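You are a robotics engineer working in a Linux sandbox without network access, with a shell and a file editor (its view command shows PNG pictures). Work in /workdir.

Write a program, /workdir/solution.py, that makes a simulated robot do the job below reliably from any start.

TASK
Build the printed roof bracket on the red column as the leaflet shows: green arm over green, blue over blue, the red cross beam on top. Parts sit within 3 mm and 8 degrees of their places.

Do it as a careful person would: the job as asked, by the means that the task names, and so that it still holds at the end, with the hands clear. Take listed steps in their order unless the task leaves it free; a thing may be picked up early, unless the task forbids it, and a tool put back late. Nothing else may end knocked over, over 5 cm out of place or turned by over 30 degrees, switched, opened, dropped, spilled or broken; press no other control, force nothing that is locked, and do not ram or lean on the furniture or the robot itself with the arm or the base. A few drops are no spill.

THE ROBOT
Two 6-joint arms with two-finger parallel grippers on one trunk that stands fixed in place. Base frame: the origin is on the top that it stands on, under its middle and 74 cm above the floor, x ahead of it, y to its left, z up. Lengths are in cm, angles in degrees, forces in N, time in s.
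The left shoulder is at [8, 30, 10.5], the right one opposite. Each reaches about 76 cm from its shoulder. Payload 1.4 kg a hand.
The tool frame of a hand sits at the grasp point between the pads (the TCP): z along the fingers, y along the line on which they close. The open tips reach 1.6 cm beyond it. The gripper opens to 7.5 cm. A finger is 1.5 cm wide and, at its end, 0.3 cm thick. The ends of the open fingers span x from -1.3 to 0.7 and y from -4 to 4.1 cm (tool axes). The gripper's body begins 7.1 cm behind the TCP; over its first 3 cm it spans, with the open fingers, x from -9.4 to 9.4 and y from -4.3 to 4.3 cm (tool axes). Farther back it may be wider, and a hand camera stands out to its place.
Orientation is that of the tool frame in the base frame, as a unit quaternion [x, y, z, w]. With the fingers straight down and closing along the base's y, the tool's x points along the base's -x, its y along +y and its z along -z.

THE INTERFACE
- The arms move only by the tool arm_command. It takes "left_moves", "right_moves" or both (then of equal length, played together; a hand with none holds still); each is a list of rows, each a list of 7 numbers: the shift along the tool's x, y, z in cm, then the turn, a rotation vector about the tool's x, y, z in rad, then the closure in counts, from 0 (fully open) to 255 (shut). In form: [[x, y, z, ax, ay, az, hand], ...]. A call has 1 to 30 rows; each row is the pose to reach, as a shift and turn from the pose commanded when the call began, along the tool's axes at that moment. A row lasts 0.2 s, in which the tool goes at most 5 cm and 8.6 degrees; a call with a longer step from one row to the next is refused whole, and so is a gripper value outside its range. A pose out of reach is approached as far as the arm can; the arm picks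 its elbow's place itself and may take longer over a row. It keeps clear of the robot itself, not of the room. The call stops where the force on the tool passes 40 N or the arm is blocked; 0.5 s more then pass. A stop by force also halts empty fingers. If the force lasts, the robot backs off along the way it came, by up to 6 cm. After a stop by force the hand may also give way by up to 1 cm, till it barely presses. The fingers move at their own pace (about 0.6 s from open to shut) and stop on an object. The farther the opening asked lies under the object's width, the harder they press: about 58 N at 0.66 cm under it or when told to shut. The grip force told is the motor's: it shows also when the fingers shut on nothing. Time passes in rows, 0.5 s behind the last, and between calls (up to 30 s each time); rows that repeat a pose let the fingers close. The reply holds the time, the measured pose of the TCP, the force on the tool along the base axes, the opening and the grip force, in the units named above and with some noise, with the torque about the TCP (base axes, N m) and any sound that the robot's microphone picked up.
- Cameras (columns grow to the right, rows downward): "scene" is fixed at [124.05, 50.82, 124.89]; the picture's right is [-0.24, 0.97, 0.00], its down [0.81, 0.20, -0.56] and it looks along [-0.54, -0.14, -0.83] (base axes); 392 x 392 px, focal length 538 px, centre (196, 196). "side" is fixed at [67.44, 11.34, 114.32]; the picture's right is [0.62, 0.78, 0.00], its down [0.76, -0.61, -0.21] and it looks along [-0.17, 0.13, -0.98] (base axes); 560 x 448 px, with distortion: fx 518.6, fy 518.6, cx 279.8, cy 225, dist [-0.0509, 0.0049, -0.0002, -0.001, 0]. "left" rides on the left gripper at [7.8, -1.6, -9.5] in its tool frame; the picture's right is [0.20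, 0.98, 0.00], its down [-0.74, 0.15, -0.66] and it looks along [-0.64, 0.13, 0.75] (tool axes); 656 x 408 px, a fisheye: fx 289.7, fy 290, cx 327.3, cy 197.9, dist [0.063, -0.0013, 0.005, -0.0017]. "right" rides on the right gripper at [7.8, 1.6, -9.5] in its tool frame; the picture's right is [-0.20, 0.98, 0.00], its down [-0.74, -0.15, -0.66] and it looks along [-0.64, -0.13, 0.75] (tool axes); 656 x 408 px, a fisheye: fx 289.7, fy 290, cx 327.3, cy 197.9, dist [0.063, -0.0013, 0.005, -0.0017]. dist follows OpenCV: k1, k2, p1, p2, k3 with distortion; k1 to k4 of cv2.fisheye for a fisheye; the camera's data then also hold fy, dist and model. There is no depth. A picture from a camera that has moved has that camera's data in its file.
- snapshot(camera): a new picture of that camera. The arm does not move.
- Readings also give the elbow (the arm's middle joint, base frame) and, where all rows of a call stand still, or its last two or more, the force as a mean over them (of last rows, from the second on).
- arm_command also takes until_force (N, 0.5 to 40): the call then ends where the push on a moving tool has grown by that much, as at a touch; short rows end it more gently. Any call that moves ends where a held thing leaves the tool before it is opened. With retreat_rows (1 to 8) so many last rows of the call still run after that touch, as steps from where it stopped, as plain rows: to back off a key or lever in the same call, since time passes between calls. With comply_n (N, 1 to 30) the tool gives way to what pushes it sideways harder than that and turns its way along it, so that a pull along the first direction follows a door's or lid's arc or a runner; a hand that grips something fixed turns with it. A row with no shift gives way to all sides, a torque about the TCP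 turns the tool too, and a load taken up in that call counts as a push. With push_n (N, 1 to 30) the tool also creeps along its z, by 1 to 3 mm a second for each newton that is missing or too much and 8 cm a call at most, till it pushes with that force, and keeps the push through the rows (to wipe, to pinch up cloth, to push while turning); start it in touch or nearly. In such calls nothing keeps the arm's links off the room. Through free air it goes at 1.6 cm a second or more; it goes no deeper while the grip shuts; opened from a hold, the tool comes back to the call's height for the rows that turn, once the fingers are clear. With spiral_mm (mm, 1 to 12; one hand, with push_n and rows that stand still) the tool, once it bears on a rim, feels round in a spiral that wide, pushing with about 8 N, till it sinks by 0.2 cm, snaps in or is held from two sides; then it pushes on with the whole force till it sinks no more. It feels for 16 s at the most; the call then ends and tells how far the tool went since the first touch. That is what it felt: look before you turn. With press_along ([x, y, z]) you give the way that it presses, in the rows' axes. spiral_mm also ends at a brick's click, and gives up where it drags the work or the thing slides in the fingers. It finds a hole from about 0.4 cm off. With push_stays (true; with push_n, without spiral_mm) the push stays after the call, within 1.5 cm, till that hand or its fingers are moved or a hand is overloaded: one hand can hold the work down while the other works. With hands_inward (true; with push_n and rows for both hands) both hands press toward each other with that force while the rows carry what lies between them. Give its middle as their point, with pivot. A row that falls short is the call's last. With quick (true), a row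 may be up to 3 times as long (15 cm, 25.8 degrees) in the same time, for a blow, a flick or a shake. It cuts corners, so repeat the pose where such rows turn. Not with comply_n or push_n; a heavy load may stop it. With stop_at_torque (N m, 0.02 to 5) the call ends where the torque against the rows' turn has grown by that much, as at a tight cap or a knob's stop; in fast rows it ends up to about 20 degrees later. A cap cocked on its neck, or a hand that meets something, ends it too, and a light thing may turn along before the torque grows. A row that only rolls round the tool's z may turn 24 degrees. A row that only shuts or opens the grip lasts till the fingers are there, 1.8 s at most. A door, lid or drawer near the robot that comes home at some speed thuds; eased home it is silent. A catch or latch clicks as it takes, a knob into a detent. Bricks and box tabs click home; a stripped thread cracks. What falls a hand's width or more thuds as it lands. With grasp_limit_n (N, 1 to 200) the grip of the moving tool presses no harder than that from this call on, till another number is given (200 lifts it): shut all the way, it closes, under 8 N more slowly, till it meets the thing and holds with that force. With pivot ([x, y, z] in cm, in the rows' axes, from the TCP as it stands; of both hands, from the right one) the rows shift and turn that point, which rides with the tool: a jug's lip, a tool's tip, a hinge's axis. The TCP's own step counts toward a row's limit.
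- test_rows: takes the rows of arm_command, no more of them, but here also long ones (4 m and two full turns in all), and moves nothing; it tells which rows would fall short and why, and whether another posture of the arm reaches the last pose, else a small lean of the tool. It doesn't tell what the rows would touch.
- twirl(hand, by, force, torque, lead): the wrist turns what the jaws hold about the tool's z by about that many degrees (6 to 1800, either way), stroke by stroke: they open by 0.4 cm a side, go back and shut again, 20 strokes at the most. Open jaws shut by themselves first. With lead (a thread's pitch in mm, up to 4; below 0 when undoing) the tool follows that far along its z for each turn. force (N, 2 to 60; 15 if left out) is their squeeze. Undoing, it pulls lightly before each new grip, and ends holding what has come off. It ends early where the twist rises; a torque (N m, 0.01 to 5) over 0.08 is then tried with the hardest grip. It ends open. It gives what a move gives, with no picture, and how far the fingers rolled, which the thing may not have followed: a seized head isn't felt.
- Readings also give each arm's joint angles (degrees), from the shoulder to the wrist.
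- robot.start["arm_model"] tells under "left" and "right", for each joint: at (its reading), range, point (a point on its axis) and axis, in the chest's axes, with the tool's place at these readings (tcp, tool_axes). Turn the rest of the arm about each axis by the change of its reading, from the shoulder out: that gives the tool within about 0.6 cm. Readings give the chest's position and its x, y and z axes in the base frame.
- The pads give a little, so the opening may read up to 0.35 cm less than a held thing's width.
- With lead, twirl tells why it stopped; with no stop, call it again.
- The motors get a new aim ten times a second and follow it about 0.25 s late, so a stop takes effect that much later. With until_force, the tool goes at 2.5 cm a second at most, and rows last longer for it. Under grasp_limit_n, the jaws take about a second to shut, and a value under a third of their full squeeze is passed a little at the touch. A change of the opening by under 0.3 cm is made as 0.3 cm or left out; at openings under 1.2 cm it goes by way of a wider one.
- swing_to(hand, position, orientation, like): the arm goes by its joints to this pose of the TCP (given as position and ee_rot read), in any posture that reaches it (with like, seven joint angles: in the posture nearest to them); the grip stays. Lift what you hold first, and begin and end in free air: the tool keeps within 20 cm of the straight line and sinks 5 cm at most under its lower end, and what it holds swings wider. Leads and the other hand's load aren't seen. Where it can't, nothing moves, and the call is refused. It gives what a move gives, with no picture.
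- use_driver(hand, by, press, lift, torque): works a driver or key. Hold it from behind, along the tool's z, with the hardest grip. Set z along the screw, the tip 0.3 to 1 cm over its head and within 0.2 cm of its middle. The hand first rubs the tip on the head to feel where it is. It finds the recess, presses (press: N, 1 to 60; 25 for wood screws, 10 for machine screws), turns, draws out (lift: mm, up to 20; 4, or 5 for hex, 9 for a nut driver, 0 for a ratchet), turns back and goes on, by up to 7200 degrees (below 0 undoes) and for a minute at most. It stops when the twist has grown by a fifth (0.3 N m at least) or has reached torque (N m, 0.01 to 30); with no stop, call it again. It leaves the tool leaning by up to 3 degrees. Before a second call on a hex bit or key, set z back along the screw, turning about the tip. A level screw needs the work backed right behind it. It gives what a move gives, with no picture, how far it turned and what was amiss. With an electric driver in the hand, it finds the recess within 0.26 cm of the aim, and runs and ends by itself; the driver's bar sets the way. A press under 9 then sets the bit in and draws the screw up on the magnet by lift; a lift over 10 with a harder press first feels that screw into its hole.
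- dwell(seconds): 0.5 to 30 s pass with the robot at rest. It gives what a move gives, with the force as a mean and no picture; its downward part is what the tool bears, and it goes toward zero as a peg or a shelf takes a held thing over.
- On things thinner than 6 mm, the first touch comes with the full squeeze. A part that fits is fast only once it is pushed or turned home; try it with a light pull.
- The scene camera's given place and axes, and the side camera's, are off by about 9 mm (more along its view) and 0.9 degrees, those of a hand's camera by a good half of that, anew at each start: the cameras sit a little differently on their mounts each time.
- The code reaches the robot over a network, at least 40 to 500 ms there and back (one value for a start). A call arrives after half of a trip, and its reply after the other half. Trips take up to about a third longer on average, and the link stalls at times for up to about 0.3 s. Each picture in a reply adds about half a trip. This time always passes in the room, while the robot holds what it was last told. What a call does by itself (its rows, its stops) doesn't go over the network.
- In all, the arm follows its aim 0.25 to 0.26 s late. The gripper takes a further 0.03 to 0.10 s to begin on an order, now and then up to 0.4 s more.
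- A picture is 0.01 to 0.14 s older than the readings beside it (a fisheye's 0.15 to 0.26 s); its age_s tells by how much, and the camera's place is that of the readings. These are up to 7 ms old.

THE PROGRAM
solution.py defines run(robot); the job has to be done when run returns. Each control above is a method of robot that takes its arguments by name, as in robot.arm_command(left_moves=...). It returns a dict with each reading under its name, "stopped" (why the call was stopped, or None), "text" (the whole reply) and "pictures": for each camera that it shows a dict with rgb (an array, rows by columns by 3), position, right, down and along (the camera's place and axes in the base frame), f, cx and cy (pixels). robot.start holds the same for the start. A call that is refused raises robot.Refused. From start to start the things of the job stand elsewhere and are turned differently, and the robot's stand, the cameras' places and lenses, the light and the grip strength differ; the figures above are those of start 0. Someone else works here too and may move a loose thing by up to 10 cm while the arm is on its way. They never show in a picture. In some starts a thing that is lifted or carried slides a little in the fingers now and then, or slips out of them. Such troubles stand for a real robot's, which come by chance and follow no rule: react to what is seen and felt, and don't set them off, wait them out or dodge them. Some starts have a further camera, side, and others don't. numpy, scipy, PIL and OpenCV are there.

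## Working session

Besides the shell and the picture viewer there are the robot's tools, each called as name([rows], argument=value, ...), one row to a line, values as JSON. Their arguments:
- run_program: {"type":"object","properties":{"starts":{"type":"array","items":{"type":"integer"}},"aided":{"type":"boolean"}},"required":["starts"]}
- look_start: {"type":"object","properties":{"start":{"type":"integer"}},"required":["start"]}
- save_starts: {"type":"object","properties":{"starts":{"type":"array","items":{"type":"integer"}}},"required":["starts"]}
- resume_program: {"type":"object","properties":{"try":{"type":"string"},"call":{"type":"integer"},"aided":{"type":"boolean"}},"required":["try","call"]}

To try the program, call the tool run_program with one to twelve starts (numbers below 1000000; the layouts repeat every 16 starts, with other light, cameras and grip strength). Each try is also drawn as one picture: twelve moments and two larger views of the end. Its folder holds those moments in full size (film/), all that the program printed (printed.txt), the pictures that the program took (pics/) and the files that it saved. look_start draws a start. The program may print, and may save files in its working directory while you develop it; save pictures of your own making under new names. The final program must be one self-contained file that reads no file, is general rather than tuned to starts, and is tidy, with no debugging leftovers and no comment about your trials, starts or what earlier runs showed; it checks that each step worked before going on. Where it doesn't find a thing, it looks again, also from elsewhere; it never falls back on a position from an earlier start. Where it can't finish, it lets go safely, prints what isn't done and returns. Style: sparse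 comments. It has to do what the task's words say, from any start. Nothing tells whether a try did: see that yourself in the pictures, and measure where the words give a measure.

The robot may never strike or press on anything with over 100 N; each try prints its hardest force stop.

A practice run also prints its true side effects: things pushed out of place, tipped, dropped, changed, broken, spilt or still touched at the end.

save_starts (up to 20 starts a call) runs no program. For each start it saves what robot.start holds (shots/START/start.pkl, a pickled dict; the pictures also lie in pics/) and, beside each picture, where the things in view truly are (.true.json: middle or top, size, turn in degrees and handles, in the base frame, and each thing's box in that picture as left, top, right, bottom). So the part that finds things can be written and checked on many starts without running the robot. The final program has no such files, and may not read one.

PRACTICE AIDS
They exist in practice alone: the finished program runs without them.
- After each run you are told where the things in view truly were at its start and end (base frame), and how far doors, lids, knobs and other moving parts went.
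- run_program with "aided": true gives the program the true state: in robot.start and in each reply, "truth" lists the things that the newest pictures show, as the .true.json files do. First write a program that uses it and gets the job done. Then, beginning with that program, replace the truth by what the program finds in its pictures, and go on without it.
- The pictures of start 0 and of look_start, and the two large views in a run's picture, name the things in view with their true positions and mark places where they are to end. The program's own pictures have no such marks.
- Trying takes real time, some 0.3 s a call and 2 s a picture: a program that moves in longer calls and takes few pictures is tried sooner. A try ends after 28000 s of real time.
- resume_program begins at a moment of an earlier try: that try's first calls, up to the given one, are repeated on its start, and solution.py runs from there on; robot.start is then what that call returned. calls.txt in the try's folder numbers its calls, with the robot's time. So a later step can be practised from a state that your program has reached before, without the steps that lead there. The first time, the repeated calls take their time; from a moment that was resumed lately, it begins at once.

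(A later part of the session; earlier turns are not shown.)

```bash
cd /workdir && cat s/e_arm.py s/f_hand.py
```

```text
# ---------------------------------------------------------------- moving

class Arm:
    """Moves one arm so that its readings follow given postures."""

    def __init__(self, robot, hand):
        self.robot, self.hand, self.closure = robot, hand, 0
        self.read(robot.start)
        self.lose_track()

    def read(self, reply):
        self.reply, self.q, self.gap = reply, read_joints(reply, self.hand), reply[self.hand + '_finger_gap']

    def lose_track(self):
        self.aim, self.wanted, self.in_step = self.q, self.q, False

    def get_in_step(self):
        """Rows count from the commanded pose, which only an absolute move makes known again."""
        T = links(self.hand, self.aim)[3]
        try:
            self.read(self.robot.swing_to(hand=self.hand, position=T[:3, 3].tolist(),
                                          orientation=Rotation.from_matrix(T[:3, :3]).as_quat().tolist(),
                                          like=list(self.reply[self.hand + '_joint angles'])))
            self.in_step = True
        except self.robot.Refused:
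            pass

    def play(self, aims, **options):
        for first in range(0, len(aims), 30):
            chunk = np.array(aims[first:first + 30])
            rows = log(inv(links(self.hand, self.aim)[3]) @ links(self.hand, chunk)[3]).tolist()
            try:
                self.read(self.robot.arm_command(**{self.hand + '_moves': [r + [self.closure] for r in rows]}, **options))
            except self.robot.Refused as refusal:
                self.lose_track()
                raise Setback(str(refusal))
            self.aim = chunk[-1]
            short = [key for key in self.reply if 'out of reach' in key]
            if self.reply['stopped'] or short:
                self.lose_track()
                raise Setback(self.reply['stopped'] or short[0])

    def paced(self, postures, pace):
        """The path in rows of `pace` cm, shorter ones near its ends."""
        tools = links(self.hand, postures)[3]
        steps = log(inv(tools[:-1]) @ tools[1:])
        lengths = np.maximum(norm(steps[:, :3], axis=1), 27 * norm(steps[:, 3:], axis=1))
        rows = np.r_[0, np.cumsum(lengths / pace + 1e-9)]
        count = int(np.ceil(rows[-1])) + 2
        speed = np.minimum(np.minimum(np.arange(count) + 1, count - np.arange(count)), 2.5)
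        at = np.cumsum(speed) / speed.sum() * rows[-1]
        return np.stack([np.interp(at, rows, joint) for joint in postures.T], 1)

    def travel(self, legs):
        aims = np.vstack([self.paced(q, np.clip(1.1 * np.minimum(free[1:], free[:-1]), .7, 3.2)) for q, free in legs])
        aims += np.linspace(1, 0, len(aims))[:, None] * (self.aim - legs[0][0][0])
        self.wanted = legs[-1][0][-1]
        self.play(list(aims) + [aims[-1]])

    def glide(self, postures, pace, gain=0.):
        """Goes along, making up for `gain` times the error that the last move left."""
        offset = self.aim - self.wanted + gain * (self.wanted - self.q)
        aims = self.paced(postures, pace) + offset
        self.wanted = postures[-1]
        self.play(aims)

    def nudge(self, goal):
        self.wanted = goal
        self.play([self.aim + np.clip(.8 * (goal - self.q), -3 * DEG, 3 * DEG)] * 2)

    def shake(self, postures):
        self.play(postures + self.aim - self.wanted)

    def open(self, gap):
        self.closure = int(np.clip(255 * (1 - gap / 7.5), 0, 255))
        self.play([self.aim])

    def shut(self):
        self.closure = 255
        self.play([self.aim], grasp_limit_n=40)

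    def snapshot(self, camera=None):
        return self.robot.snapshot(camera=camera or self.hand)['pictures'][camera or self.hand]
# ---------------------------------------------------------------- looking, picking and putting

NEVER = -np.inf
SURVEY = [(0, 0), (-30, 0), (-55, -90), (-20, -90), (20, -90), (55, -90), (30, 0), (55, 90), (20, 90), (-20, 90), (-55, 90)]


def working_hand(robot):
    """The hand on whose side the parts lie."""
    picture = robot.start['pictures']['scene']
    for _ in range(3):
        top = TopView(View(picture, white_balance(picture)), camera_pose(picture), [], (35, 0), 80)
        found = top.find(lambda p: min(norm(p[:2] - foot[:2]) for foot in FOOT.values()) < 82 and p[0] > -8)
        if found:
            return 'left' if np.median([T[1, 3] for _, T in found]) > 0 else 'right'
        picture = robot.snapshot(camera='scene')['pictures']['scene']


def tower(swivel, roll):
    return TOWER + np.array([swivel, 0, 0, 0, 0, roll]) * DEG


class Handler:
    def __init__(self, robot, hand):
        start, idle = robot.start, 'right' if hand == 'left' else 'left'
        self.arm = Arm(robot, hand)
        self.scene = Scene(hand, inv(read_pose(start, hand)) @ camera_pose(start['pictures'][hand]))
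        self.room = Room(self.scene, idle, read_joints(start, idle))
        self.gain, self.view, self.seen, self.lookout = None, None, {}, None

    def look(self, **options):
        picture = self.arm.snapshot()
        if self.gain is None:
            self.gain = white_balance(picture)
        self.view = View(picture, self.gain)
        self.seen = self.scene.observe(self.view, self.arm.q, self.arm.gap, **options)

    def shows(self, part, least=.45):
        fitting, count = self.seen.get(part, (0, 0))
        return fitting > least and count >= 15

    def tool(self):
        return self.scene.tool(self.arm.q)

    def width(self):
        """How wide the held part is between the fingers."""
        return span(self.scene.held.kind, inv(self.scene.held.T))

    def slipped(self):
        return self.arm.gap < self.width() - .55

    def go(self, q):
        arm, held = self.arm, self.scene.held
        if not arm.in_step:
            arm.get_in_step()
        arm.travel(self.room.route(arm.q, q, arm.gap, held and Load(held.kind, held.T)))

    def glide(self, T, pace=.8, gain=0.):
        """Takes the tool straight to the pose."""
        start = self.scene.tool(self.arm.wanted)
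        twist = log(inv(start) @ T)
        q, slack = self.scene.joints_for(np.array([start @ exp(twist * s) for s in np.linspace(0, 1, 9)]))
        if slack[1:].min() < -1.5 * DEG:
            raise Setback('out of reach')
        self.arm.glide(q, pace, gain)

    def rise(self, height):
        """Goes straight up, as far as the arm reaches."""
        arm = self.arm
        q, slack = self.scene.joints_for(shift(z=np.linspace(0, height, 13)[1:]) @ self.scene.tool(arm.wanted))
        count = np.cumprod(slack > min(slack[0], 0) - .5 * DEG).sum()
        if count:
            arm.glide(np.vstack([arm.wanted, q[:count]]), .8)

    def home_in(self, T, frame, span, tolerance, tries=6):
        """Corrects the tool until what lies within `span` of the frame is where it should be."""
        for attempt in range(tries + 1):
            error = log(self.tool() @ inv(T))[3:], (self.tool() @ inv(T) @ frame - frame)[:3, 3]
            aside = norm(error[1][:2]) + span * abs(error[0][2])
            if attempt == tries or (aside < tolerance and abs(error[1][2]) + span * norm(error[0][:2]) < 4 * tolerance):
                return aside
            self.arm.nudge(self.scene.joints_for(T)[0])

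    def headroom(self, T, opening, part, load=None):
        """How high the tool can rise straight from this pose."""
        lifts = np.arange(LIFT, 6.6, .5)
        q, slack = self.scene.joints_for(shift(z=lifts) @ T)
        free = self.room.gaps(q, opening, self.room.solids([part]), load).min(1)
        clear = np.cumprod((slack > 1.5 * DEG) & (free > min(free[0], 1.5) - .05))
        return lifts[max(0, clear.sum() - 1)]

    def sights(self, kind, tools, grasps, points):
        """The share of the points that the camera sees past the fingers and the part, in each grasp."""
        mount = self.scene.mount
        P = apply(inv(tools @ mount), points)
        hand = [Body(shape, inv(mount) @ shift(y=side * WIDTH[kind] / 2), None) for side, shape in FINGERS.items()]
        free = [trace(hand + [Body(PALM, inv(mount), None), Body(SHAPES[kind][0], inv(grasp @ mount), None)], rays)[1] < 0
                for grasp, rays in zip(grasps, unit(P))]
        return (free & (self.view.sample(self.view.valid, P) > 0)).mean(1)

    def survey(self):
        arm, scene, views = self.arm, self.scene, []
        first = arm.q, arm.gap

        def swing(q):
            arm.travel([(np.linspace(arm.q, q, 40), np.full(40, FAR))])

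        swing(tower(arm.q[0] / DEG, 0))
        arm.get_in_step()
        for i, posture in enumerate(SURVEY):
            arm.closure = 190 if i == 1 else 0
            swing(tower(*posture))
            self.look(fingers=i < 3)
            views.append((self.view, arm.q))
        scene.observe(View(arm.robot.start['pictures'][arm.hand], self.gain), *first)
        scene.table = Map(scene, views)
        leaflet, score = scene.table.find_leaflet()
        if score > 35:
            scene.leaflet = leaflet @ shift(y=-.4)
        self.lookout = Lookout(arm.snapshot('scene'), scene.parts)

    def viewpoints(self, target, distances):
        """Postures, well clear of everything, from which the hand's camera looks at the target; farther off if need be."""
        random, scene, held, found = self.room.random, self.scene, self.scene.held, np.zeros((0, 6))
        for farther in (0, 0, 5, 10, 15, 20, 25):
            angles = random.uniform((-180, -10, -20), (180, 55, 20), (400, 3)) * DEG
            tools = turn(Z, angles[:, 0]) @ turn(Y, -angles[:, 1]) @ turn(X, angles[:, 2]) @ DOWN
            # A load hides the middle of the picture.
            aims = unit(random.normal(size=(400, 3)) * (.5, .4, 0) * bool(held) + (0, 0, 1))
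            cameras = tools @ scene.mount
            sight = (cameras[:, :3, :3] * aims[:, None]).sum(2)
            eyes = target - sight * (random.uniform(*distances, (400, 1)) + farther)
            tools = shift(*(eyes - cameras[:, :3, 3]).T) @ tools
            q, slack = scene.joints_for(tools)
            usable = (slack > 3 * DEG) & (sight[:, 2] < -.35) & (tools[:, 0, 3] > min(0, target[0] - 10))
            if held and usable.any():
                grasps = [inv(held.T)] * usable.sum()
                usable[usable] = self.sights(held.kind, tools[usable], grasps, target + box((-2, 2), (-2, 2), (-1, 1))) == 1
            q = q[usable]
            free = self.room.gaps(q, 7.5, self.room.solids(), held and Load(held.kind, held.T)).min(1)
            found = np.vstack([found, q[free > FAR - .3]])
            if len(found) >= 15:
                break
        return found

    def inspect(self, target, count, distances=(22, 30), done=lambda: False):
        """Looks at a point from sides that differ as much as they can."""
        postures, used = self.viewpoints(target, distances), [self.arm.q]
        for _ in range(count if len(postures) else 0):
            eyes = self.scene.camera(postures)
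            novelty = distance(eyes[:, None], self.scene.camera(np.array(used))).min(1)
            used.append(postures[(np.minimum(novelty, 22) - .08 * self.room.apart(postures, self.arm.q)).argmax()])
            self.go(used[-1])
            if self.arm.gap < 5 and not self.scene.held:
                self.arm.open(7.5)
            self.look()
            if done():
                return

    def silhouette(self, kind):
        scene, arm = self.scene, self.arm
        return Silhouette(self.view, scene.camera(arm.q), scene.bodies(arm.q, arm.gap), SHAPES[kind][-1].colour)

    def examine(self, kind, point):
        """Looks at a patch of the part's colour from several sides, to make out how it lies."""
        scene, looks, silhouettes = self.scene, [], []

        def note():
            looks.append((self.view, self.arm.q, self.arm.gap))
            silhouettes.append(self.silhouette(kind))

        self.inspect(point, 4, (18, 29), note)
        return kind not in scene.missing() or scene.adopt(kind, likely_poses(kind, silhouettes, point, self.room.random), looks)

    def expect(self, part, T):
        """Checks that a part that may have tumbled lies as it should."""
        scene = self.scene
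        scene.dropped.add(part.kind)
        scene.reset(part, *lying(T))
        part.lead = 0
        self.look()
        if part in scene.parts and not self.shows(part, .7):
            scene.forget(part)

    def approach(self, T):
        """Takes the tool to the pose, and makes sure that nothing has been moved meanwhile."""
        scene = self.scene
        self.go(scene.joints_for(T)[0])
        gone = self.lookout.gone(self.arm.snapshot('scene'), [p for p in scene.parts if not scene.fixed(p)])
        if gone:
            raise Lost(gone[0])

    def hover_over(self, part, T, opening):
        """Goes to above the tool pose and makes sure that the part still lies there."""
        planned, lift = part.T, self.headroom(T, opening, part)
        if self.arm.gap > opening + .5:
            self.arm.open(opening)
        self.approach(shift(z=lift) @ T)
        self.arm.open(opening)
        self.look(fingers=True)
        self.confirm(part, planned)
        return lift

    def confirm(self, part, planned):
        if not self.shows(part, .35):
            raise Lost(part)
        moved = log(inv(planned) @ part.T)
        if norm(moved[:3]) > 1.5 or norm(moved[3:]) > 12 * DEG:
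            raise Setback(f'the {part.kind} lies otherwise than thought')

    def pick(self, part, grasp, least=SPARE):
        arm, scene, room, kind = self.arm, self.scene, self.room, part.kind
        width = span(kind, grasp)

        def tool(lift):
            return shift(z=lift) @ part.T @ shift(z=np.minimum(lift, .3) * (width < 1)) @ grasp

        q = scene.joints_for(tool(np.array([0, 1.2, 2.4])))[0]
        spare = next((s for s in (1.8, 1.5, 1.2) if s > least and width + s <= 7.5
                      and room.gaps(q, width + s, room.solids([part]))[:, :-1].min() > s / 2.5), least)
        lift = self.hover_over(part, tool(0), width + spare)
        if rate(room, kind, part.T, grasp[None], room.solids([part]), .12, least)[0][0] == NEVER:
            raise Setback(f'no room for the fingers at the {kind}')
        self.glide(tool(3))
        self.home_in(tool(3), tool(3), 2, .1, 3)
        self.glide(tool(1.5), .5)
        self.glide(tool(.4), .5, gain=1)
        planned = part.T
        self.look(search=False)
        self.confirm(part, planned)
        self.glide(tool(0), .5, gain=1)
        self.home_in(tool(0), tool(0), 2, .06, 3)
        if distance(self.tool(), tool(0)) > .45:
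            raise Setback(f'the fingers did not get round the {kind}')
        q = arm.q
        arm.shut()
        if abs(arm.gap - width + .1) > .35:
            arm.open(width + spare)
            raise Lost(part)
        scene.take(part, q)
        self.rise(lift)

    def drag(self, part, contact, pull):
        """Draws the part nearer under the shut fingers. They come down on the move, or they would tip it back."""
        grasp = inv(part.T) @ contact
        self.hover_over(part, contact, .3)
        self.arm.shut()
        contact = part.T @ grasp
        self.glide(shift(z=1.6) @ contact)
        self.glide(shift(z=.8) @ contact, .4, gain=1)
        planned = part.T
        self.look(search=False)
        self.confirm(part, planned)
        contact = part.T @ grasp
        self.home_in(shift(z=.35) @ contact, contact, 0, .07, 5)
        self.glide(shift(*unit(pull[:2]), -PRESS) @ contact, .4)
        self.glide(shift(*pull[:2], -PRESS) @ contact, .5)
        self.rise(PRESS + 5)
        self.expect(part, shift(*(pull - .5 * unit(pull))) @ part.T)

    def sweep(self, part, grasp, start, end, move):
        """Lowers the held stick behind the part, and pushes the part along with its side."""
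        scene, stick, planned = self.scene, self.scene.held, part.T
        self.approach(shift(z=LIFT) @ start @ grasp)
        if not self.watch_load():
            raise Awkward(stick)
        if part not in scene.parts or distance(part.T, planned) > .8:
            raise Setback(f'the {part.kind} lies otherwise than thought')
        self.glide(self.holding(start, 1.2))
        self.glide(self.holding(start), .4, gain=1)
        self.glide(self.holding(end), .5)
        self.rise(LIFT)
        flush = (heading(start) - heading(part.T) + np.pi / 4) % (np.pi / 2) - np.pi / 4 + heading(inv(start) @ end)
        scene.reset(part, *lying(shift(*part.centre() + move) @ turn(Z, flush) @ shift(*-part.centre()) @ part.T))
        part.lead = 0
        self.inspect(part.centre(), 1)

    def watch_load(self):
        """Looks, and takes note if the part has slid in the fingers."""
        part = self.scene.held
        if self.slipped():
            raise Setback('the fingers are empty')
        before = part.T
        self.scene.loosen(part, (.04, .01, .04), (.2, .5, .2))
        self.look(search=False)
        if misfit(part.kind, part.T, before)[1] > 45 * DEG:
            raise Setback(f'the {part.kind} is held otherwise than thought')
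        return self.shows(part)

    def tipped(self):
        """How far the end of any built arm has risen, as it does when something bears on its other end."""
        scene = self.scene
        arms = [p for p in scene.parts if p.place is not None and 'arm' in p.kind]
        if not arms:
            return 0.
        free = {p: (p.T, spread(p.T, (.15, .15, .3), (4, 4, 1))) for p in scene.parts if p.place}
        fit = scene.fit(View(self.arm.snapshot(), self.gain), self.arm.q, self.arm.gap, free, {'finger'})
        rises = [1. if share(fit, p) < .35 else (apply(fit.poses[p], ends) - apply(p.T, ends))[:, 2].max()
                 for p in arms for ends in [box(np.array([-1, 1]) * p.shapes[0].high[0], [0], [1.2])]
                 if fit.expected.get(p, 0) >= 30 and self.seen[p][0] > .7]
        return max(rises, default=0.)

    def wiggle(self, frame):
        """Eases off, and comes down again in small circles."""
        wanted, angles = self.scene.tool(self.arm.wanted), np.arange(1, 31) * np.pi / 4
        size = np.interp(angles, (0, 6, 16, angles[-1]), (.1, .22, .2, 0))
        eased = (self.tool() - wanted)[2, 3] * np.interp(angles, (0, 5, 17), (1, .8, 0))
        moves = (shift(z=eased) @ frame @ shift(size * np.cos(angles), size * np.sin(angles))
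                 @ turn(Z, 5 * DEG * size * np.sin(angles / 1.5)))
        self.arm.shake(self.scene.joints_for(moves @ inv(frame) @ wanted)[0])

    def holding(self, T, lift=0.):
        """The tool's pose when the held part, turned as it is, hangs `lift` above T."""
        part = self.scene.held
        return shift(z=lift) @ nearest_twin(part.kind, T, self.tool() @ part.T) @ inv(part.T)

    def align(self, T, lift, tolerance, tries):
        reach = max(4, .7 * self.scene.held.shapes[0].high[0])
        self.home_in(self.holding(T, lift), shift(z=lift) @ T, reach, tolerance, tries)

    def lower(self, goal, lift, watch=False):
        """Lowers the held part to `lift` above the goal, wiggling it in where it catches."""
        def caught():
            return self.tool()[2, 3] - T[2, 3] > .25 or (watch and self.tipped() > .45)

        T = self.holding(goal, lift)
        self.glide(T, .3)
        if .1 < self.tool()[2, 3] - T[2, 3] < .4:
            self.glide(shift(z=T[2, 3] - self.tool()[2, 3]) @ T, .3)
        if caught():
            self.wiggle(T @ self.scene.held.T)
            if caught():
                raise Jammed(f'the {self.scene.held.kind} does not go in')

    def bring(self, goal, depth=0.):
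        """Brings the held part close over goal(), into which it is to sink by `depth`; tells the headroom there."""
        scene, part = self.scene, self.scene.held
        kind, planned, width = part.kind, goal(), self.width()

        def tool(lift):
            return shift(z=lift) @ goal() @ twin @ inv(part.T)

        def check():
            if not self.watch_load() and depth:
                raise Awkward(part)
            if distance(goal(), planned) > 1.2:
                raise Setback('the base stands otherwise than thought')
            bracket = [p for p in scene.parts if p.kind == 'base' or p.place is not None]
            if depth and not any(map(self.shows, bracket)):
                raise Lost(bracket[0]) if len(bracket) == 1 and self.seen[bracket[0]][1] > 30 else Awkward(part)
            q, slack = scene.joints_for(tool(np.array([0, depth + .4])))
            if slack.min() < 0 or self.room.gaps(q, width + SPARE, self.room.solids()).min() < 0:
                raise Awkward(part)

        score, (twin,) = rate(self.room, kind, planned, inv(part.T)[None], self.room.solids(), ease=.15)
        if score[0] == NEVER:
            raise Awkward(part)
        lift = self.headroom(tool(0), width + SPARE, part, Load(kind, part.T))
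        self.approach(tool(lift))
        check()
        self.glide(tool(min(lift, depth + 1.3)))
        self.glide(tool(depth + .8), .4, gain=1)
        self.glide(tool(depth + .4), .4, gain=1)
        if depth:
            check()
        return lift

    def release(self, height):
        """Lets go of the part, which comes to rest at this height."""
        scene, part = self.scene, self.scene.held
        self.arm.open(self.width() + 1.2)
        T, scene.held = self.tool() @ part.T, None
        scene.reset(part, shift(z=height - T[2, 3]) @ T, spread(T, (.2, .2, .2), (2, 2, 2)))

    def lay(self, T):
        """Puts the held part on the table."""
        lift = self.bring(lambda: T)
        self.glide(self.holding(T), .4, gain=1)
        self.release(T[2, 3])
        self.rise(lift)

    def back_off(self):
        """Rises straight out of any narrow place."""
        arm, held = self.arm, self.scene.held
        if self.room.gaps(arm.q[None], arm.gap, self.room.solids(), held and Load(held.kind, held.T)).min() < 1:
            arm.wanted = arm.aim
            self.rise(4)
```

```bash
cd /workdir && sed -n 1,330p s/g_job.py
```

```text
# ---------------------------------------------------------------- the job

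LAST_PLACE = {p.kind: i for i, p in enumerate(PLACES)}
PROBES = .11 * np.array([[0, 0, 0], [-1, 0, 0], [0, 1, 0], [0, -1, 0], [1, 0, 0]])
# Sweeps with a stick: the radius of the stroke and the stick's slope, and how far its end passes the middle of the part.
STROKES, OVERHANG = ((1e4, 0), (28, 0), (1e4, 10)), 2.2


def rests_on(i, j):
    return any(s == j or rests_on(s, j) for s in PLACES[i].supports)


def standing(base, i, padding=0.):
    """The solids that may stand on the base by the time this place is filled."""
    height = PLACES[i].pose[2, 3]
    return [s for j, p in enumerate(PLACES) if j < i or (j > i and p.kind == 'block' and p.pose[2, 3] == height)
            for s in solids_of(p.kind, base @ p.pose, padding)]


class Builder(Handler):
    def __init__(self, robot, hand):
        super().__init__(robot, hand)
        self.handled, self.setbacks, self.jams = Counter(), Counter(), Counter()
        self.lane, self.regrip, self.doubtful, self.left_as_is = None, False, False, set()
        self.site = None

    def base(self):
        if not self.scene.of_kind('base'):
            raise Setback('the base has gone from its place')
        return max(self.scene.of_kind('base'), key=lambda p: p.support)

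    def built(self):
        return {p.place: p for p in self.scene.parts if p.place is not None}

    def nominal(self, i):
        return self.base().T @ PLACES[i].pose

    def goal(self, i, which=slice(None)):
        """The place as its supports, or some of them, truly sit."""
        nominal, built, before, after = self.nominal(i), self.built(), [], []
        for s in PLACES[i].supports[which]:
            kind, planned = PLACES[s].kind, inv(nominal) @ self.nominal(s)
            anchors = apply(planned, np.array([[0, 0, 1.5]])) if kind == 'block' else box((-2, 2), (-2, 2), [0])
            before.append(anchors)
            after.append(apply(nearest_twin(kind, inv(nominal) @ built[s].T, planned) @ inv(planned), anchors))
        if not before:
            return nominal
        a, b = np.vstack(before), np.vstack(after)
        arms = a - a.mean(0)
        return nominal @ shift(*(b - a).mean(0)) @ turn(Z, np.cross(arms, b - a)[:, 2].sum() / (arms[:, :2] ** 2).sum())

    def next_place(self):
        """The farthest open place of the leaflet's next step."""
        todo = [i for i in range(len(PLACES)) if i not in self.built()]
        step = [i for i in todo if PLACES[i].kind == PLACES[todo[0]].kind and i < todo[0] + 4
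                and PLACES[i].pose[2, 3] == PLACES[todo[0]].pose[2, 3]]
        return max(step, key=lambda i: norm(self.nominal(i)[:2, 3] - FOOT[self.arm.hand][:2]), default=None)

    def picks(self, part, solids=None, skew=0.):
        """The rating and the pose of each grasp of the part where it lies; after setbacks with some chance in it."""
        solids = self.room.solids([part]) if solids is None else solids
        grasps = skewed(part.kind, GRASPS[part.kind][0], skew) if skew else grasps_at(part.kind, part.T)[0]
        score, twin = rate(self.room, part.kind, part.T, grasps, solids, spare=spare_for(skew))
        return score + self.room.random.normal(size=len(score)) * .05 * min(8, self.setbacks[len(self.built())]), twin @ grasps

    def outlook(self, part):
        """What will be in the way when the part's turn comes at the latest."""
        i = LAST_PLACE[part.kind]
        gone = [p for p in self.scene.parts if p.kind != 'base' and (LAST_PLACE[p.kind] <= i or p.place is not None)]
        return self.room.solids(gone) + standing(self.base().T, i, 1.5)

    def suits(self, i, goal, solids):
        """How well each grasp suits this place, with the camera's view of the bracket."""
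        kind = PLACES[i].kind
        poses, merits = GRASPS[kind]
        score, twin = rate(self.room, kind, goal, poses, solids)
        usable = np.flatnonzero(score > NEVER)
        if len(usable):
            bracket = solids_of('base', self.base().T) * 2 + standing(self.base().T, i)
            points = np.vstack([apply(s.T, s.shape.points[::len(s.shape.points) // 20]) for s in bracket])
            seen = self.sights(kind, shift(z=2) @ goal @ twin[usable] @ poses[usable], poses[usable], points)
            score[usable] -= 12 * np.maximum(0, .35 - seen)
        return score + merits

    def wanted(self, part):
        """How well each grasp will suit the part's place."""
        i, fixtures = LAST_PLACE[part.kind], self.room.solids([p for p in self.scene.parts if p.kind != 'base'])
        return np.max([self.suits(j, self.nominal(j), fixtures + standing(self.base().T, j))
                       for j in range(i - 3 * (part.kind == 'block'), i + 1)], 0)

    def righting(self, kind, grasps):
        """How well each grasp allows to let go of the part nearly upright."""
        spots = shift(*FOOT[self.arm.hand][:2]) @ shift(38) @ turn(Z, np.arange(0, 180, 30) * DEG)
        return np.max([rate(self.room, kind, spot @ rest, grasps, [])[0] for spot in spots for rest in tilts(kind, (14, 26))], 0)

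    def free_space(self, *without):
        """A map of the distance to all that stands on the table."""
        table = self.scene.table
        free = np.ones(table.room.shape, np.uint8)
        for solid in self.room.solids(without):
            for piece in solid.shape.pieces:
                cv2.fillConvexPoly(free, cv2.convexHull(table.cells(apply(solid.T, piece))), 0)
        return cv2.distanceTransform(free, cv2.DIST_L2, 5) * table.CELL

    def spots(self, part):
        """Free poses on the table, some spacious ones first."""
        table, random, scene = self.scene.table, self.room.random, self.scene
        azimuth, radius, yaw = random.uniform((-1.7, 20, 0), (1.7, 62, 2 * np.pi), (6000, 3)).T
        x, y = FOOT[scene.hand][:2, None] + radius * np.array([np.cos(azimuth), np.sin(azimuth)])
        T = shift(x, y) @ turn(Z, yaw)
        space = table.lookup(np.minimum(self.free_space(part), table.room - 1.5), apply(T, part.shapes[0].points[::12])).min(1)
        usable = (space > 1.2) & (x > 10)
        if scene.leaflet is not None:
            usable &= (inv(scene.leaflet) @ T)[:, 1, 3] < 0
        here = self.tool() if part is scene.held else part.T
        worth = (.25 * np.minimum(space, 5) - .012 * distance(T, here))[usable]
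        order = np.argsort(-worth - random.uniform(0, .5, len(worth)))
        for i in np.r_[order[:60], random.permutation(order[60:])[:200]]:
            if self.lane is None or self.room.gaps(*self.lane, solids_of(part.kind, T[usable][i]))[:, 0].min() > 2.5:
                yield T[usable][i], worth[i]

    def restage(self, part, rest=np.eye(4), skews=(0,), least=0):
        """Lets go of the part, tilted like `rest`, where it offers at least so many good grasps; False if there is no way to."""
        kind, room, rights = part.kind, self.room, rest[2, 2] > .8
        if part is self.scene.held:
            holds, grasps, held, ease, skew = np.zeros(1), None, inv(part.T)[None], .15, 0
        else:
            held, merits = grasps_at(kind, part.T)
            (holds, grasps), skew = max(((self.picks(part, skew=s), s) for s in skews), key=lambda o: (o[0][0] + merits).max())
            holds, ease = holds + merits, 0
        holds = np.where(((rest @ twins(kind)[:, None] @ held)[..., 2, 2] < -.4).any(0), holds, NEVER)
        if holds.max() == NEVER:
            return False
        poses, merits = grasps_at(kind, rest)
        wanted = self.wanted(part) if rights else self.righting(kind, poses) + merits
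        first, second = (np.argsort(-v)[:min(150, np.sum(v > NEVER))] for v in (holds, wanted))
        now, later, options = room.solids([part]), self.outlook(part), []
        for spot, worth in self.spots(part):
            down = rate(room, kind, spot @ rest, held[first], now, ease)[0] + holds[first]
            if down.max() > NEVER:
                up = rate(room, kind, spot if rights else spot @ rest, poses[second], later + now)[0]
                worth += down.max() + (up + wanted[second]).max(initial=-12) - 3 * (np.sum(up > -1) < 4)
                if np.sum(up > -1.1) >= least:
                    options.append((worth, spot @ rest, first[down.argmax()]))
                if sum(option[0] > 0 for option in options) >= 8:
                    break
        if not options:
            return False
        _, T, best = max(options, key=lambda option: option[0])
        self.handled[part] += 1
        sure = part.upright() if part is not self.scene.held else self.width() > 1
        if part is not self.scene.held:
            self.pick(part, grasps[best], spare_for(skew))
        self.lay(T)
        settled = shift(*part.centre()[:2]) @ turn(Z, heading(part.T))
        if sure and rest[2, 2] > .99:
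            self.scene.reset(part, *lying(settled))
            self.look()
        else:
            self.expect(part, settled if rights else part.T)
        return True

    def set_down(self, part):
        """Moves the part, and brings it as near to upright as its grasps allow."""
        if part.kind == 'base':
            return self.move_base()
        angles = (0, 14, 26, 90, 102, 114) + (180,) * (part is self.scene.held)
        return any(self.restage(part, rest) for rest in tilts(part.kind, angles))

    def buildable(self, T, least):
        """Whether, with the base at this pose, each place can be filled in so many of the grasps that the table allows."""
        room, hand = self.room, np.vstack([self.room.hand_balls, FINGER_BALLS])
        solids = room.solids(self.scene.parts) + solids_of('base', T)
        for i, place in sorted(enumerate(PLACES), key=lambda item: (item[1].kind != 'block', -item[0])):
            grasps = GRASPS[place.kind][0]
            grasps = grasps[(apply(grasps, hand[:, :3])[..., 2] - hand[:, 3]).min(1) > .3]
            if np.sum(rate(room, place.kind, T @ place.pose, grasps, solids + standing(T, i))[0] > NEVER) < least:
                return False
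        return True

    def badly_sited(self):
        """Whether the bare base stands where the arm could not finish the bracket."""
        T = self.base().T
        if self.built() or (self.site is not None and distance(T, self.site) < 1):
            return False
        self.site = T if self.buildable(T, 2) else None
        return self.site is None

    def move_base(self):
        """Lifts the base by its column to the nearest free pose at which all of the bracket is within reach."""
        scene, room, table, base = self.scene, self.room, self.scene.table, self.base()
        if base is scene.held:
            here, holds, grasps = self.tool() @ base.T, np.zeros(1), inv(base.T)[None]
        else:
            here, (holds, grasps) = base.T, self.picks(base)
        x, y, yaw = box(np.arange(-12, 12.1, 1.5), np.arange(-12, 12.1, 1.5), np.arange(-45, 45, 9) * DEG).T
        poses = (shift(x + here[0, 3], y + here[1, 3]) @ turn(Z, heading(here) + yaw))[np.argsort(norm([x, y, 9 * yaw], axis=0))]
        plate = box(np.linspace(-7, 7, 11), np.linspace(-7, 7, 11), [0])
        free = table.lookup(np.minimum(self.free_space(base), table.room), apply(poses, plate)).min(1) > .9
        for least, T in itertools.product((3, 2, 0) if base is scene.held else (3, 2), poses[free][:400]):
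            score = holds + rate(room, 'base', T, grasps, room.solids([base]))[0]
            if score.max() > NEVER and self.buildable(T, least):
                break
        else:
            return False
        if base is not scene.held:
            self.pick(base, grasps[score.argmax()])
        self.lay(T)
        scene.reset(base, *lying(levelled(base.T)))
        self.site = T
        self.inspect(base.centre(), 3)
        return True

    def leeway(self, part, moves, space):
        """How many of these moves the part can make without meeting anything or nearing the table's edge."""
        table, moves = self.scene.table, np.vstack([np.zeros(3), moves])
        spaces = table.lookup(space, apply(part.T, part.shapes[0].points[::4]) + moves[:, None]).min(1)
        edges = table.lookup(table.room, part.centre() + moves)
        return np.cumprod((spaces >= min(1.2, spaces[0])) & (edges >= min(4, edges[0])))[1:].sum()

    def remoteness(self, part):
        return norm((part.centre() - FOOT[self.arm.hand])[:2])

    def grips(self, part, move=np.zeros(3)):
        """How many good grasps the part offers, loose things aside, once it has moved by `move`."""
        return np.sum(self.picks(Part(part.kind, shift(*move) @ part.T), self.room.solids(self.scene.loose()))[0] > -1.6)

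    def sweeps(self, part, stick, grasps, move=np.zeros(3)):
        """Ways to push the part on from `move` with a stick's side: the part's path, the stick's, the grasp and the comfort."""
        scene, room, kind = self.scene, self.room, stick.kind
        solids, space, options = room.solids([part, stick]), self.free_space(part, stick), []
        part = Part(part.kind, shift(*move) @ part.T)
        own = solids_of(part.kind, part.T)
        for angle, side, (radius, slope) in itertools.product(np.arange(0, 360, 7.5) * DEG, (1, -1), STROKES):
            frame, pivot = shift(*part.centre()[:2], .5) @ turn(Z, angle), shift(y=side * radius)
            arc = frame @ pivot @ turn(Z, side * np.arange(-1, 13) / radius) @ inv(pivot)
            path = (arc[2:] - frame)[:, :3, 3]
            leeway = self.leeway(part, path, space)
            if leeway < 2:
                continue
            behind = WIDTH[kind] / 2 - apply(inv(frame) @ part.T, part.shapes[0].corners)[:, 0].min()
            poses = (arc[:leeway + 2] @ shift(-behind) @ QUARTER[-side] @ shift(OVERHANG) @ turn(Y, slope * DEG)
                     @ shift(-stick.shapes[0].high[0]))
            descent = shift(z=np.array([LIFT, LIFT / 2])) @ poses[0]
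            q, slack = scene.joints_for(np.concatenate([descent, poses])[:, None] @ grasps)
            reach = np.cumprod(slack > 2 * DEG, 0).sum(0) + np.minimum(slack.min(0), .2)
            for k in np.argsort(-reach)[:min(4, np.sum(reach > 5.5))]:
                gaps = room.gaps(q[:, k], WIDTH[kind], own + solids, Load(kind, inv(grasps[k])))
                gaps[3:, :len(own)] = FAR
                most = np.cumprod((gaps[:, :-1].min(1) > .7) & (gaps[:, -1] > .3) & (slack[:, k] > 2 * DEG)).sum() - 4
                if most > 1:
                    options.append((path[:most], poses, k, min(slack[:4, k].min() / (10 * DEG), 1) - .05 * slope))
        return options

    def course(self, part, stick, grasps):
        """Where a series of sweeps leaves the part, until it can be taken; empty if there is no such series."""
        out, still = (part.centre() - FOOT[self.arm.hand]) * (1, 1, 0), np.zeros(3)
        havens = [turn(Z, angle * DEG)[:3, :3] @ unit(out) * r - out for angle in range(-42, 43, 6) for r in (40, 46, 52, 57)]
        havens = np.array([move for move in havens if self.grips(part, move) > 2] or [-out])
        paths, visited = [[still]], []
        while paths and len(visited) < 30:
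            path = paths.pop(np.argmin([3 * len(path) + norm(havens - path[-1], axis=1).min() for path in paths]))
            here = path[-1]
            if self.grips(part, here) > 2:
                return list(part.centre() + path)[1:]
            if all(norm(here - move) > 2.5 for move in visited):
                visited.append(here)
                strokes = {tuple(move) for moves, *_ in self.sweeps(part, stick, grasps, here) for move in moves[:0:-4]}
                paths += [path + [here + stroke] for stroke in strokes]
        return []

    def toward(self, part, stick, grasps, target):
        """The sweeps that bring the part much nearer to the target: merit, grasp, the stick's first and last pose, move."""
        options, wanted = [], target - part.centre()
        for path, poses, k, comfort in self.sweeps(part, stick, grasps):
            misses = norm(path - wanted, axis=1)
            if misses.min() < .6 * norm(wanted):
                options.append((.5 * comfort - misses.min(), k, poses[0], poses[misses.argmin() + 2], path[misses.argmin()]))
        return options

    def rake(self, part):
        """Takes a long part by its end, and sweeps this one to where it can be taken."""
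        scene = self.scene
        sticks = [p for p in scene.loose() if p is not part and p.shapes[0].high[0] > 10 and p.upright()]
        for stick in sorted(sticks, key=lambda p: p.kind != 'cross beam') if self.grips(part) < 2 else ():
            (holds, grasps), (poses, merits) = self.picks(stick), GRASPS[stick.kind]
            ends = np.flatnonzero((holds > NEVER) & (poses[:, 0, 3] < -7) & (poses[:, 0, 2] > 0))
            turned, ends = (twins(stick.kind)[:, None] @ poses[ends]).reshape(-1, 4, 4), np.tile(ends, FOLDS[stick.kind])
            course = self.course(part, stick, turned) if len(ends) else []
            if course:
                break
        else:
            return False
        _, best = max((merit + (holds + merits)[ends[k]], ends[k]) for merit, k, *_ in self.toward(part, stick, turned, course[0]))
        self.handled[part] += 1
        self.pick(stick, grasps[best])
        for target in course:
            grasps = twins(stick.kind) @ inv(stick.T)
            options = self.toward(part, stick, grasps, target)
            if not options or scene.missing():
                break
            _, k, *stroke = max(options, key=lambda option: option[0])
            self.sweep(part, grasps[k], *stroke)
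            part = min(scene.of_kind(part.kind), key=lambda p: distance(p.T, part.T), default=part)
        self.lane = next(iter(self.lanes(part)), None)
        return True

    def pulls(self, part, solids, space):
        """Ways to draw the part nearer under the fingers: their merit, the tool's pose, the pull and the postures."""
        scene, room = self.scene, self.room

        def clearance(q):
            return (room.gaps(q, 0, solids) - np.r_[np.ones(len(solids)), .4, .4]).min(1)

        tools, touches, merits = drags(room, part)
        gaps = clearance(scene.joints_for(tools)[0]) if len(tools) else np.zeros(0)
        inward, options = unit((FOOT[scene.hand] - part.centre()) * (1, 1, 0)), []
        for angle in np.array([0, -10, 10, -20, 20]) * DEG:
            way = turn(Z, angle)[:3, :3] @ inward
            behind, aside = -touches @ way, norm(np.cross(touches, way), axis=1)
            worth = merits + np.minimum(behind, 1.3) - aside + .4 * np.minimum(gaps, 1.5) - .5 * abs(angle)
            best = [k for k in np.argsort(-worth) if gaps[k] > 0 and behind[k] > .7 and aside[k] < .7][:80]
            if not best:
                continue
            moves = np.outer(range(1, 6), way)
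            q, slack = scene.joints_for(shift(*moves.T)[:, None] @ tools[best])
            clear = (clearance(q.reshape(-1, 6)).reshape(slack.shape) > 0) & (slack > 0)
            steps = np.minimum(np.cumprod(clear, 0).sum(0), self.leeway(part, moves, space))
            options += [(worth[k] + .3 * n * np.cos(angle), tools[k], n * way, q[:n, column])
                        for column, (k, n) in enumerate(zip(best, steps)) if n >= 2]
```

```bash
cd /workdir && sed -n 330,620p s/g_job.py
```

```text
                        for column, (k, n) in enumerate(zip(best, steps)) if n >= 2]
        return sorted(options, key=lambda option: -option[0])

    def draw_nearer(self, part):
        options = self.pulls(part, self.room.solids([part]), self.free_space(part))
        if options:
            self.handled[part] += 1
            self.drag(part, *options[0][1:3])
        return bool(options)

    def lanes(self, part):
        """Postures and opening of the ways in which the hand could get at the part, were no loose thing around."""
        scene, fixtures = self.scene, self.room.solids(self.scene.loose())
        score, grasps = self.picks(part, fixtures)
        if score.max() == NEVER:
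            return [(option[3], 3.) for option in self.pulls(part, fixtures, np.full(scene.table.room.shape, FAR))[:60:2]]
        return [(scene.joints_for(shift(z=np.array([0, 1.5, 3])) @ part.T @ grasp)[0], span(part.kind, grasp) + SPARE)
                for grasp in grasps[np.argsort(-score)[:min(30, np.sum(score > NEVER))]]]

    def make_way(self, part):
        """Moves a loose part that keeps the hand from this one."""
        others = [p for p in self.scene.loose() if p is not part]
        solids = [s for p in others for s in solids_of(p.kind, p.T)]
        blocked = [(self.room.gaps(*lane, solids)[:, :-2].min(0), lane) for lane in self.lanes(part)]
        for gaps, self.lane in sorted(blocked, key=lambda b: (b[0] < 1) @ [p.shapes[0].radius + 9 for p in others])[:5]:
            if any(self.handled[others[k]] < 4 and (self.set_down(others[k]) or self.draw_nearer(others[k]))
                   for k in np.argsort(gaps)[:3] if gaps[k] < 1):
                return True
        self.lane = None
        return False

    def improve(self, parts):
        """Applies the gentlest remedy that makes one of the parts easier to take."""
        remedies = (lambda p: self.restage(p, least=self.prospects(p)[1] + 1) if p.upright() else self.set_down(p),
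                    self.rake,
                    lambda p: p.kind == 'block' and self.remoteness(p) > 60 and self.draw_nearer(p),
                    lambda p: p.upright() and any(self.restage(p, skews=(-s * DEG, s * DEG)) for s in (9, 17, 25)),
                    self.make_way,
                    self.draw_nearer)
        return any(self.handled[part] < 9 and remedy(part) for remedy in remedies for part in parts)

    def prospects(self, part):
        """How many grasps, and how many good ones, the part will offer when its turn comes."""
        score = self.picks(part, self.outlook(part))[0]
        return np.sum(score > NEVER), np.sum(score > -1.1)

    def awkward(self, part):
        possible, good = self.prospects(part)
        return not part.upright() or not possible or (self.handled[part] < 3 and good < 3)

    def provide(self):
        """Moves, while there is room for the hand, a part that would be out of reach when its turn comes."""
        return self.improve(sorted(filter(self.awkward, self.scene.loose()), key=self.remoteness))

    def fetch(self, i):
        """Picks up a part for this place, or makes one easier to get."""
        kind = PLACES[i].kind
        wanted, options = self.suits(i, self.goal(i), self.room.solids()), []
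        for part in self.scene.loose():
            if part.kind == kind:
                score, grasps = self.picks(part)
                score = score + (wanted if part.T[2, 2] > .8 else NEVER)
                options.append((score.max(), part, grasps[score.argmax()]))
        options.sort(key=lambda option: -option[0])
        score, part, grasp = options[0]
        if score < wanted.max() - 1.8 and not self.handled[part] and self.restage(part):
            return
        if score > NEVER:
            self.pick(part, grasp)
        elif not self.improve([option[1] for option in options]):
            raise Setback(f'no way to bring a {kind} to its place')

    def insert(self, i):
        """Lowers the held part into its place. A blue arm enters the green one's notch, and then draws it into line."""
        place, entry = PLACES[i], slice(-1 if 'blue' in PLACES[i].kind else 0, None)
        aside = shift(*apply(turn(Z, self.arm.q[0]), PROBES)[self.jams[i] % len(PROBES)])
        lift = self.bring(lambda: aside @ self.goal(i, entry), place.depth)
        goal = aside @ self.goal(i, entry)
        self.align(goal, place.depth + .3, .04, 8)
        if 'blue' in place.kind:
            self.lower(goal, place.depth - .7)
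            self.scene.loosen(self.built()[place.supports[-1]], (.15, .15, 0), (0, 0, .5))
            goal = aside @ self.goal(i, slice(-1))
            self.align(goal, place.depth - .8, .06, 3)
        self.lower(goal, min(place.depth, .9) - .38, watch=True)
        self.lower(goal, .08)
        if place.kind != 'block':
            # The stack has some play, and goes along as the part is drawn to the leaflet's measure.
            self.align(shift(z=goal[2, 3] - self.nominal(i)[2, 3]) @ self.nominal(i), .25, .09, 3)
        self.release(goal[2, 3])
        return lift

    def fill(self, i):
        scene, part = self.scene, self.scene.held
        lift = self.insert(i)
        part.place, part.T = i, nearest_twin(part.kind, part.T, self.nominal(i))
        for other in self.built().values():
            scene.loosen(other, (.06, .06, .01), (.1, .1, .6))
        scene.loosen(self.base(), (.02, .02, 0), (0, 0, .1))
        self.rise(lift)
        self.look(search=False)
        self.doubtful = not self.shows(part) or bool(self.faults())
        if not self.doubtful:
            self.seat(part)

    def seat(self, part):
        place = PLACES[part.place]
        anchors = [(self.built()[s], PLACES[s].pose) for s in place.supports] or [(self.base(), np.eye(4))]
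        play = (.4 if 'green' in part.kind else .1, .1, .02)
        for anchor, T in anchors:
            self.scene.tie(part, anchor, inv(T) @ place.pose, play, (.4, .4, 2))

    def sits_badly(self, part):
        goal, (x, y, _) = self.goal(part.place), part.shapes[0].high
        marks = np.array([[x, 0, 1], [-x, 0, 1], [0, y, 1], [0, -y, 1]])
        error = apply(inv(goal) @ nearest_twin(part.kind, part.T, goal), marks) - marks
        return abs(error[:, 2].mean()) > .27 or np.abs(error[:, 2]).max() > .45 or norm(error[:, :2], axis=1).max() > .55

    def faults(self):
        return [part for part in self.built().values() if part not in self.left_as_is and self.sits_badly(part)]

    def audit(self):
        """Measures the bracket anew from several sides."""
        scene, sightings = self.scene, {part: [] for part in self.built().values()}
        for part in sightings:
            scene.loosen(part, (.15, .15, .15), (1.5, 1.5, 1.5))

        def note():
            for part in sightings:
                if self.seen[part][1] >= 15:
                    sightings[part].append(self.shows(part))

        self.inspect(self.base().T[:3, 3] + (0, 0, max((p.T[2, 3] for p in sightings), default=4)), 3, (17, 25), note)
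        self.doubtful = False
        for i, part in sorted(self.built().items(), reverse=True):
            if len(sightings[part]) > 1 and not any(sightings[part]) and not any(rests_on(j, i) for j in self.built()):
                scene.dropped.add(part.kind)
                scene.forget(part)
        for _, part in sorted(self.built().items()):
            if not self.sits_badly(part):
                self.seat(part)

    def take_off(self):
        """The topmost part that sits badly, or rests on one that does; None if all is well."""
        built, bad = self.built(), [p.place for p in self.faults()]
        return built.get(max((i for i in built if any(i == j or rests_on(i, j) for j in bad)), default=None))

    def search(self):
        """Looks over the table, from where it was last seen, for a part that is missing."""
        scene, table, foot = self.scene, self.scene.table, FOOT[self.arm.hand] * (1, 1, 0)
        kind = scene.missing()[0]
        count, hint, tried = len(scene.of_kind(kind)), scene.last_seen.get(kind, foot) * (1, 1, 0), []
        points = grid(hint, 8, 0., 13.).reshape(-1, 3)
        points = points[(table.lookup(table.room, points) > 0) & (norm(points - foot, axis=1) < 78) & (points[:, 0] > -5)]
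        for point in [hint, hint, *points[np.argsort(norm(points - hint, axis=1))]]:
            self.inspect(point, 1, (24, 40))
            blobs = [] if kind == 'base' else sorted(self.silhouette(kind).blobs, key=lambda blob: -blob.area)
            for blob in blobs:
                if (len(scene.of_kind(kind)) <= count and table.lookup(table.room, blob.point) > 0
                        and blob.area > SHAPES[kind][0].radius and all(norm(blob.point - p) > 4 for p in tried)):
                    tried.append(blob.point)
                    self.examine(kind, blob.point)
            if len(scene.of_kind(kind)) > count:
                return
        raise Setback(f'cannot find the {kind}')

    def recover(self, setback):
        scene, held = self.scene, self.scene.held
        self.lane, self.regrip = None, isinstance(setback, Awkward)
        if held and self.slipped():
            print(f'the {held.kind} slipped out of the fingers')
            held.T = self.tool() @ held.T
            scene.forget(held)
            scene.dropped.add(held.kind)
            self.doubtful = bool(self.built())
        elif isinstance(setback, Lost) and setback.part in scene.parts:
            if scene.fixed(setback.part):
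                self.doubtful = True
            else:
                scene.forget(setback.part)
                scene.dropped |= {setback.part.kind} - {'base'}
        elif isinstance(setback, Jammed):
            self.jams[self.next_place()] += 1
            self.regrip = self.jams[self.next_place()] % 2 == 0
        else:
            self.room.failures.append(self.arm.q)
        self.back_off()
        if isinstance(setback, Lost) and scene.missing():
            self.search()

    def advance(self):
        """Does the next thing that is needed; False when the bracket stands."""
        scene = self.scene
        scene.dropped.intersection_update(scene.missing())
        if not scene.held:
            self.lane = None
        if scene.missing() and not (scene.held and 'base' not in scene.missing()):
            self.search()
        elif self.doubtful and not scene.held:
            self.audit()
        elif scene.held:
            i, kind = self.next_place(), scene.held.kind
            if PLACES[i].kind == kind and self.width() == WIDTH[kind] and not (self.regrip or self.take_off() or self.badly_sited()):
                self.fill(i)
            elif not self.set_down(scene.held):
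                raise Setback(f'no place to set the {kind} down')
            self.regrip = False
        elif self.badly_sited():
            if not self.move_base():
                self.site = self.base().T
        elif self.take_off():
            part = self.take_off()
            score, grasps = self.picks(part)
            if score.max() > NEVER:
                self.pick(part, grasps[(score + grasps_at(part.kind, part.T)[1]).argmax()])
            else:
                self.left_as_is.update(self.faults())
        elif self.next_place() is None:
            return False
        elif not self.provide():
            self.fetch(self.next_place())
        return True

    def build(self):
        self.survey()
        if 'base' not in self.scene.missing():
            self.inspect(self.base().centre(), 3)
        setback, checked = None, False
        for _ in range(250):
            try:
                if setback:
                    self.recover(setback)
                setback = None
                if self.advance():
                    checked = False
                elif checked:
                    return
                else:
                    self.audit()
                    checked = True
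            except Setback as error:
                print(error)
                setback = error
                self.setbacks[len(self.built())] += 1
                if self.setbacks[len(self.built())] > 24:
                    break
        raise Stuck('too many setbacks')

    def withdraw(self):
        """Sets down what the hand still holds and takes it clear of everything."""
        for _ in range(5):
            try:
                self.back_off()
                held = self.scene.held
                if held and self.slipped():
                    self.scene.forget(held)
                elif held and not self.set_down(held):
                    continue
                return self.go(tower(self.arm.q[0] / DEG, 0))
            except Setback as error:
                print(error)
        print('the hand could not be taken clear')

    def report(self):
        undone = [place.kind for i, place in enumerate(PLACES) if i not in self.built()]
        askew = [part.kind for part in self.left_as_is if part in self.built().values()]
        if undone:
            print('not built in:', ', '.join(undone))
        if askew:
            print('not seated well:', ', '.join(askew))
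        if not undone + askew:
            print('the bracket stands')


def run(robot):
    hand = working_hand(robot)
    if hand is None:
        print('nothing is built: no parts are to be seen')
        return
    builder = Builder(robot, hand)
    try:
        builder.build()
    except (Stuck, Setback, robot.Refused, np.linalg.LinAlgError, ValueError) as error:
        print('giving up:', error)
    builder.withdraw()
    builder.report()
```

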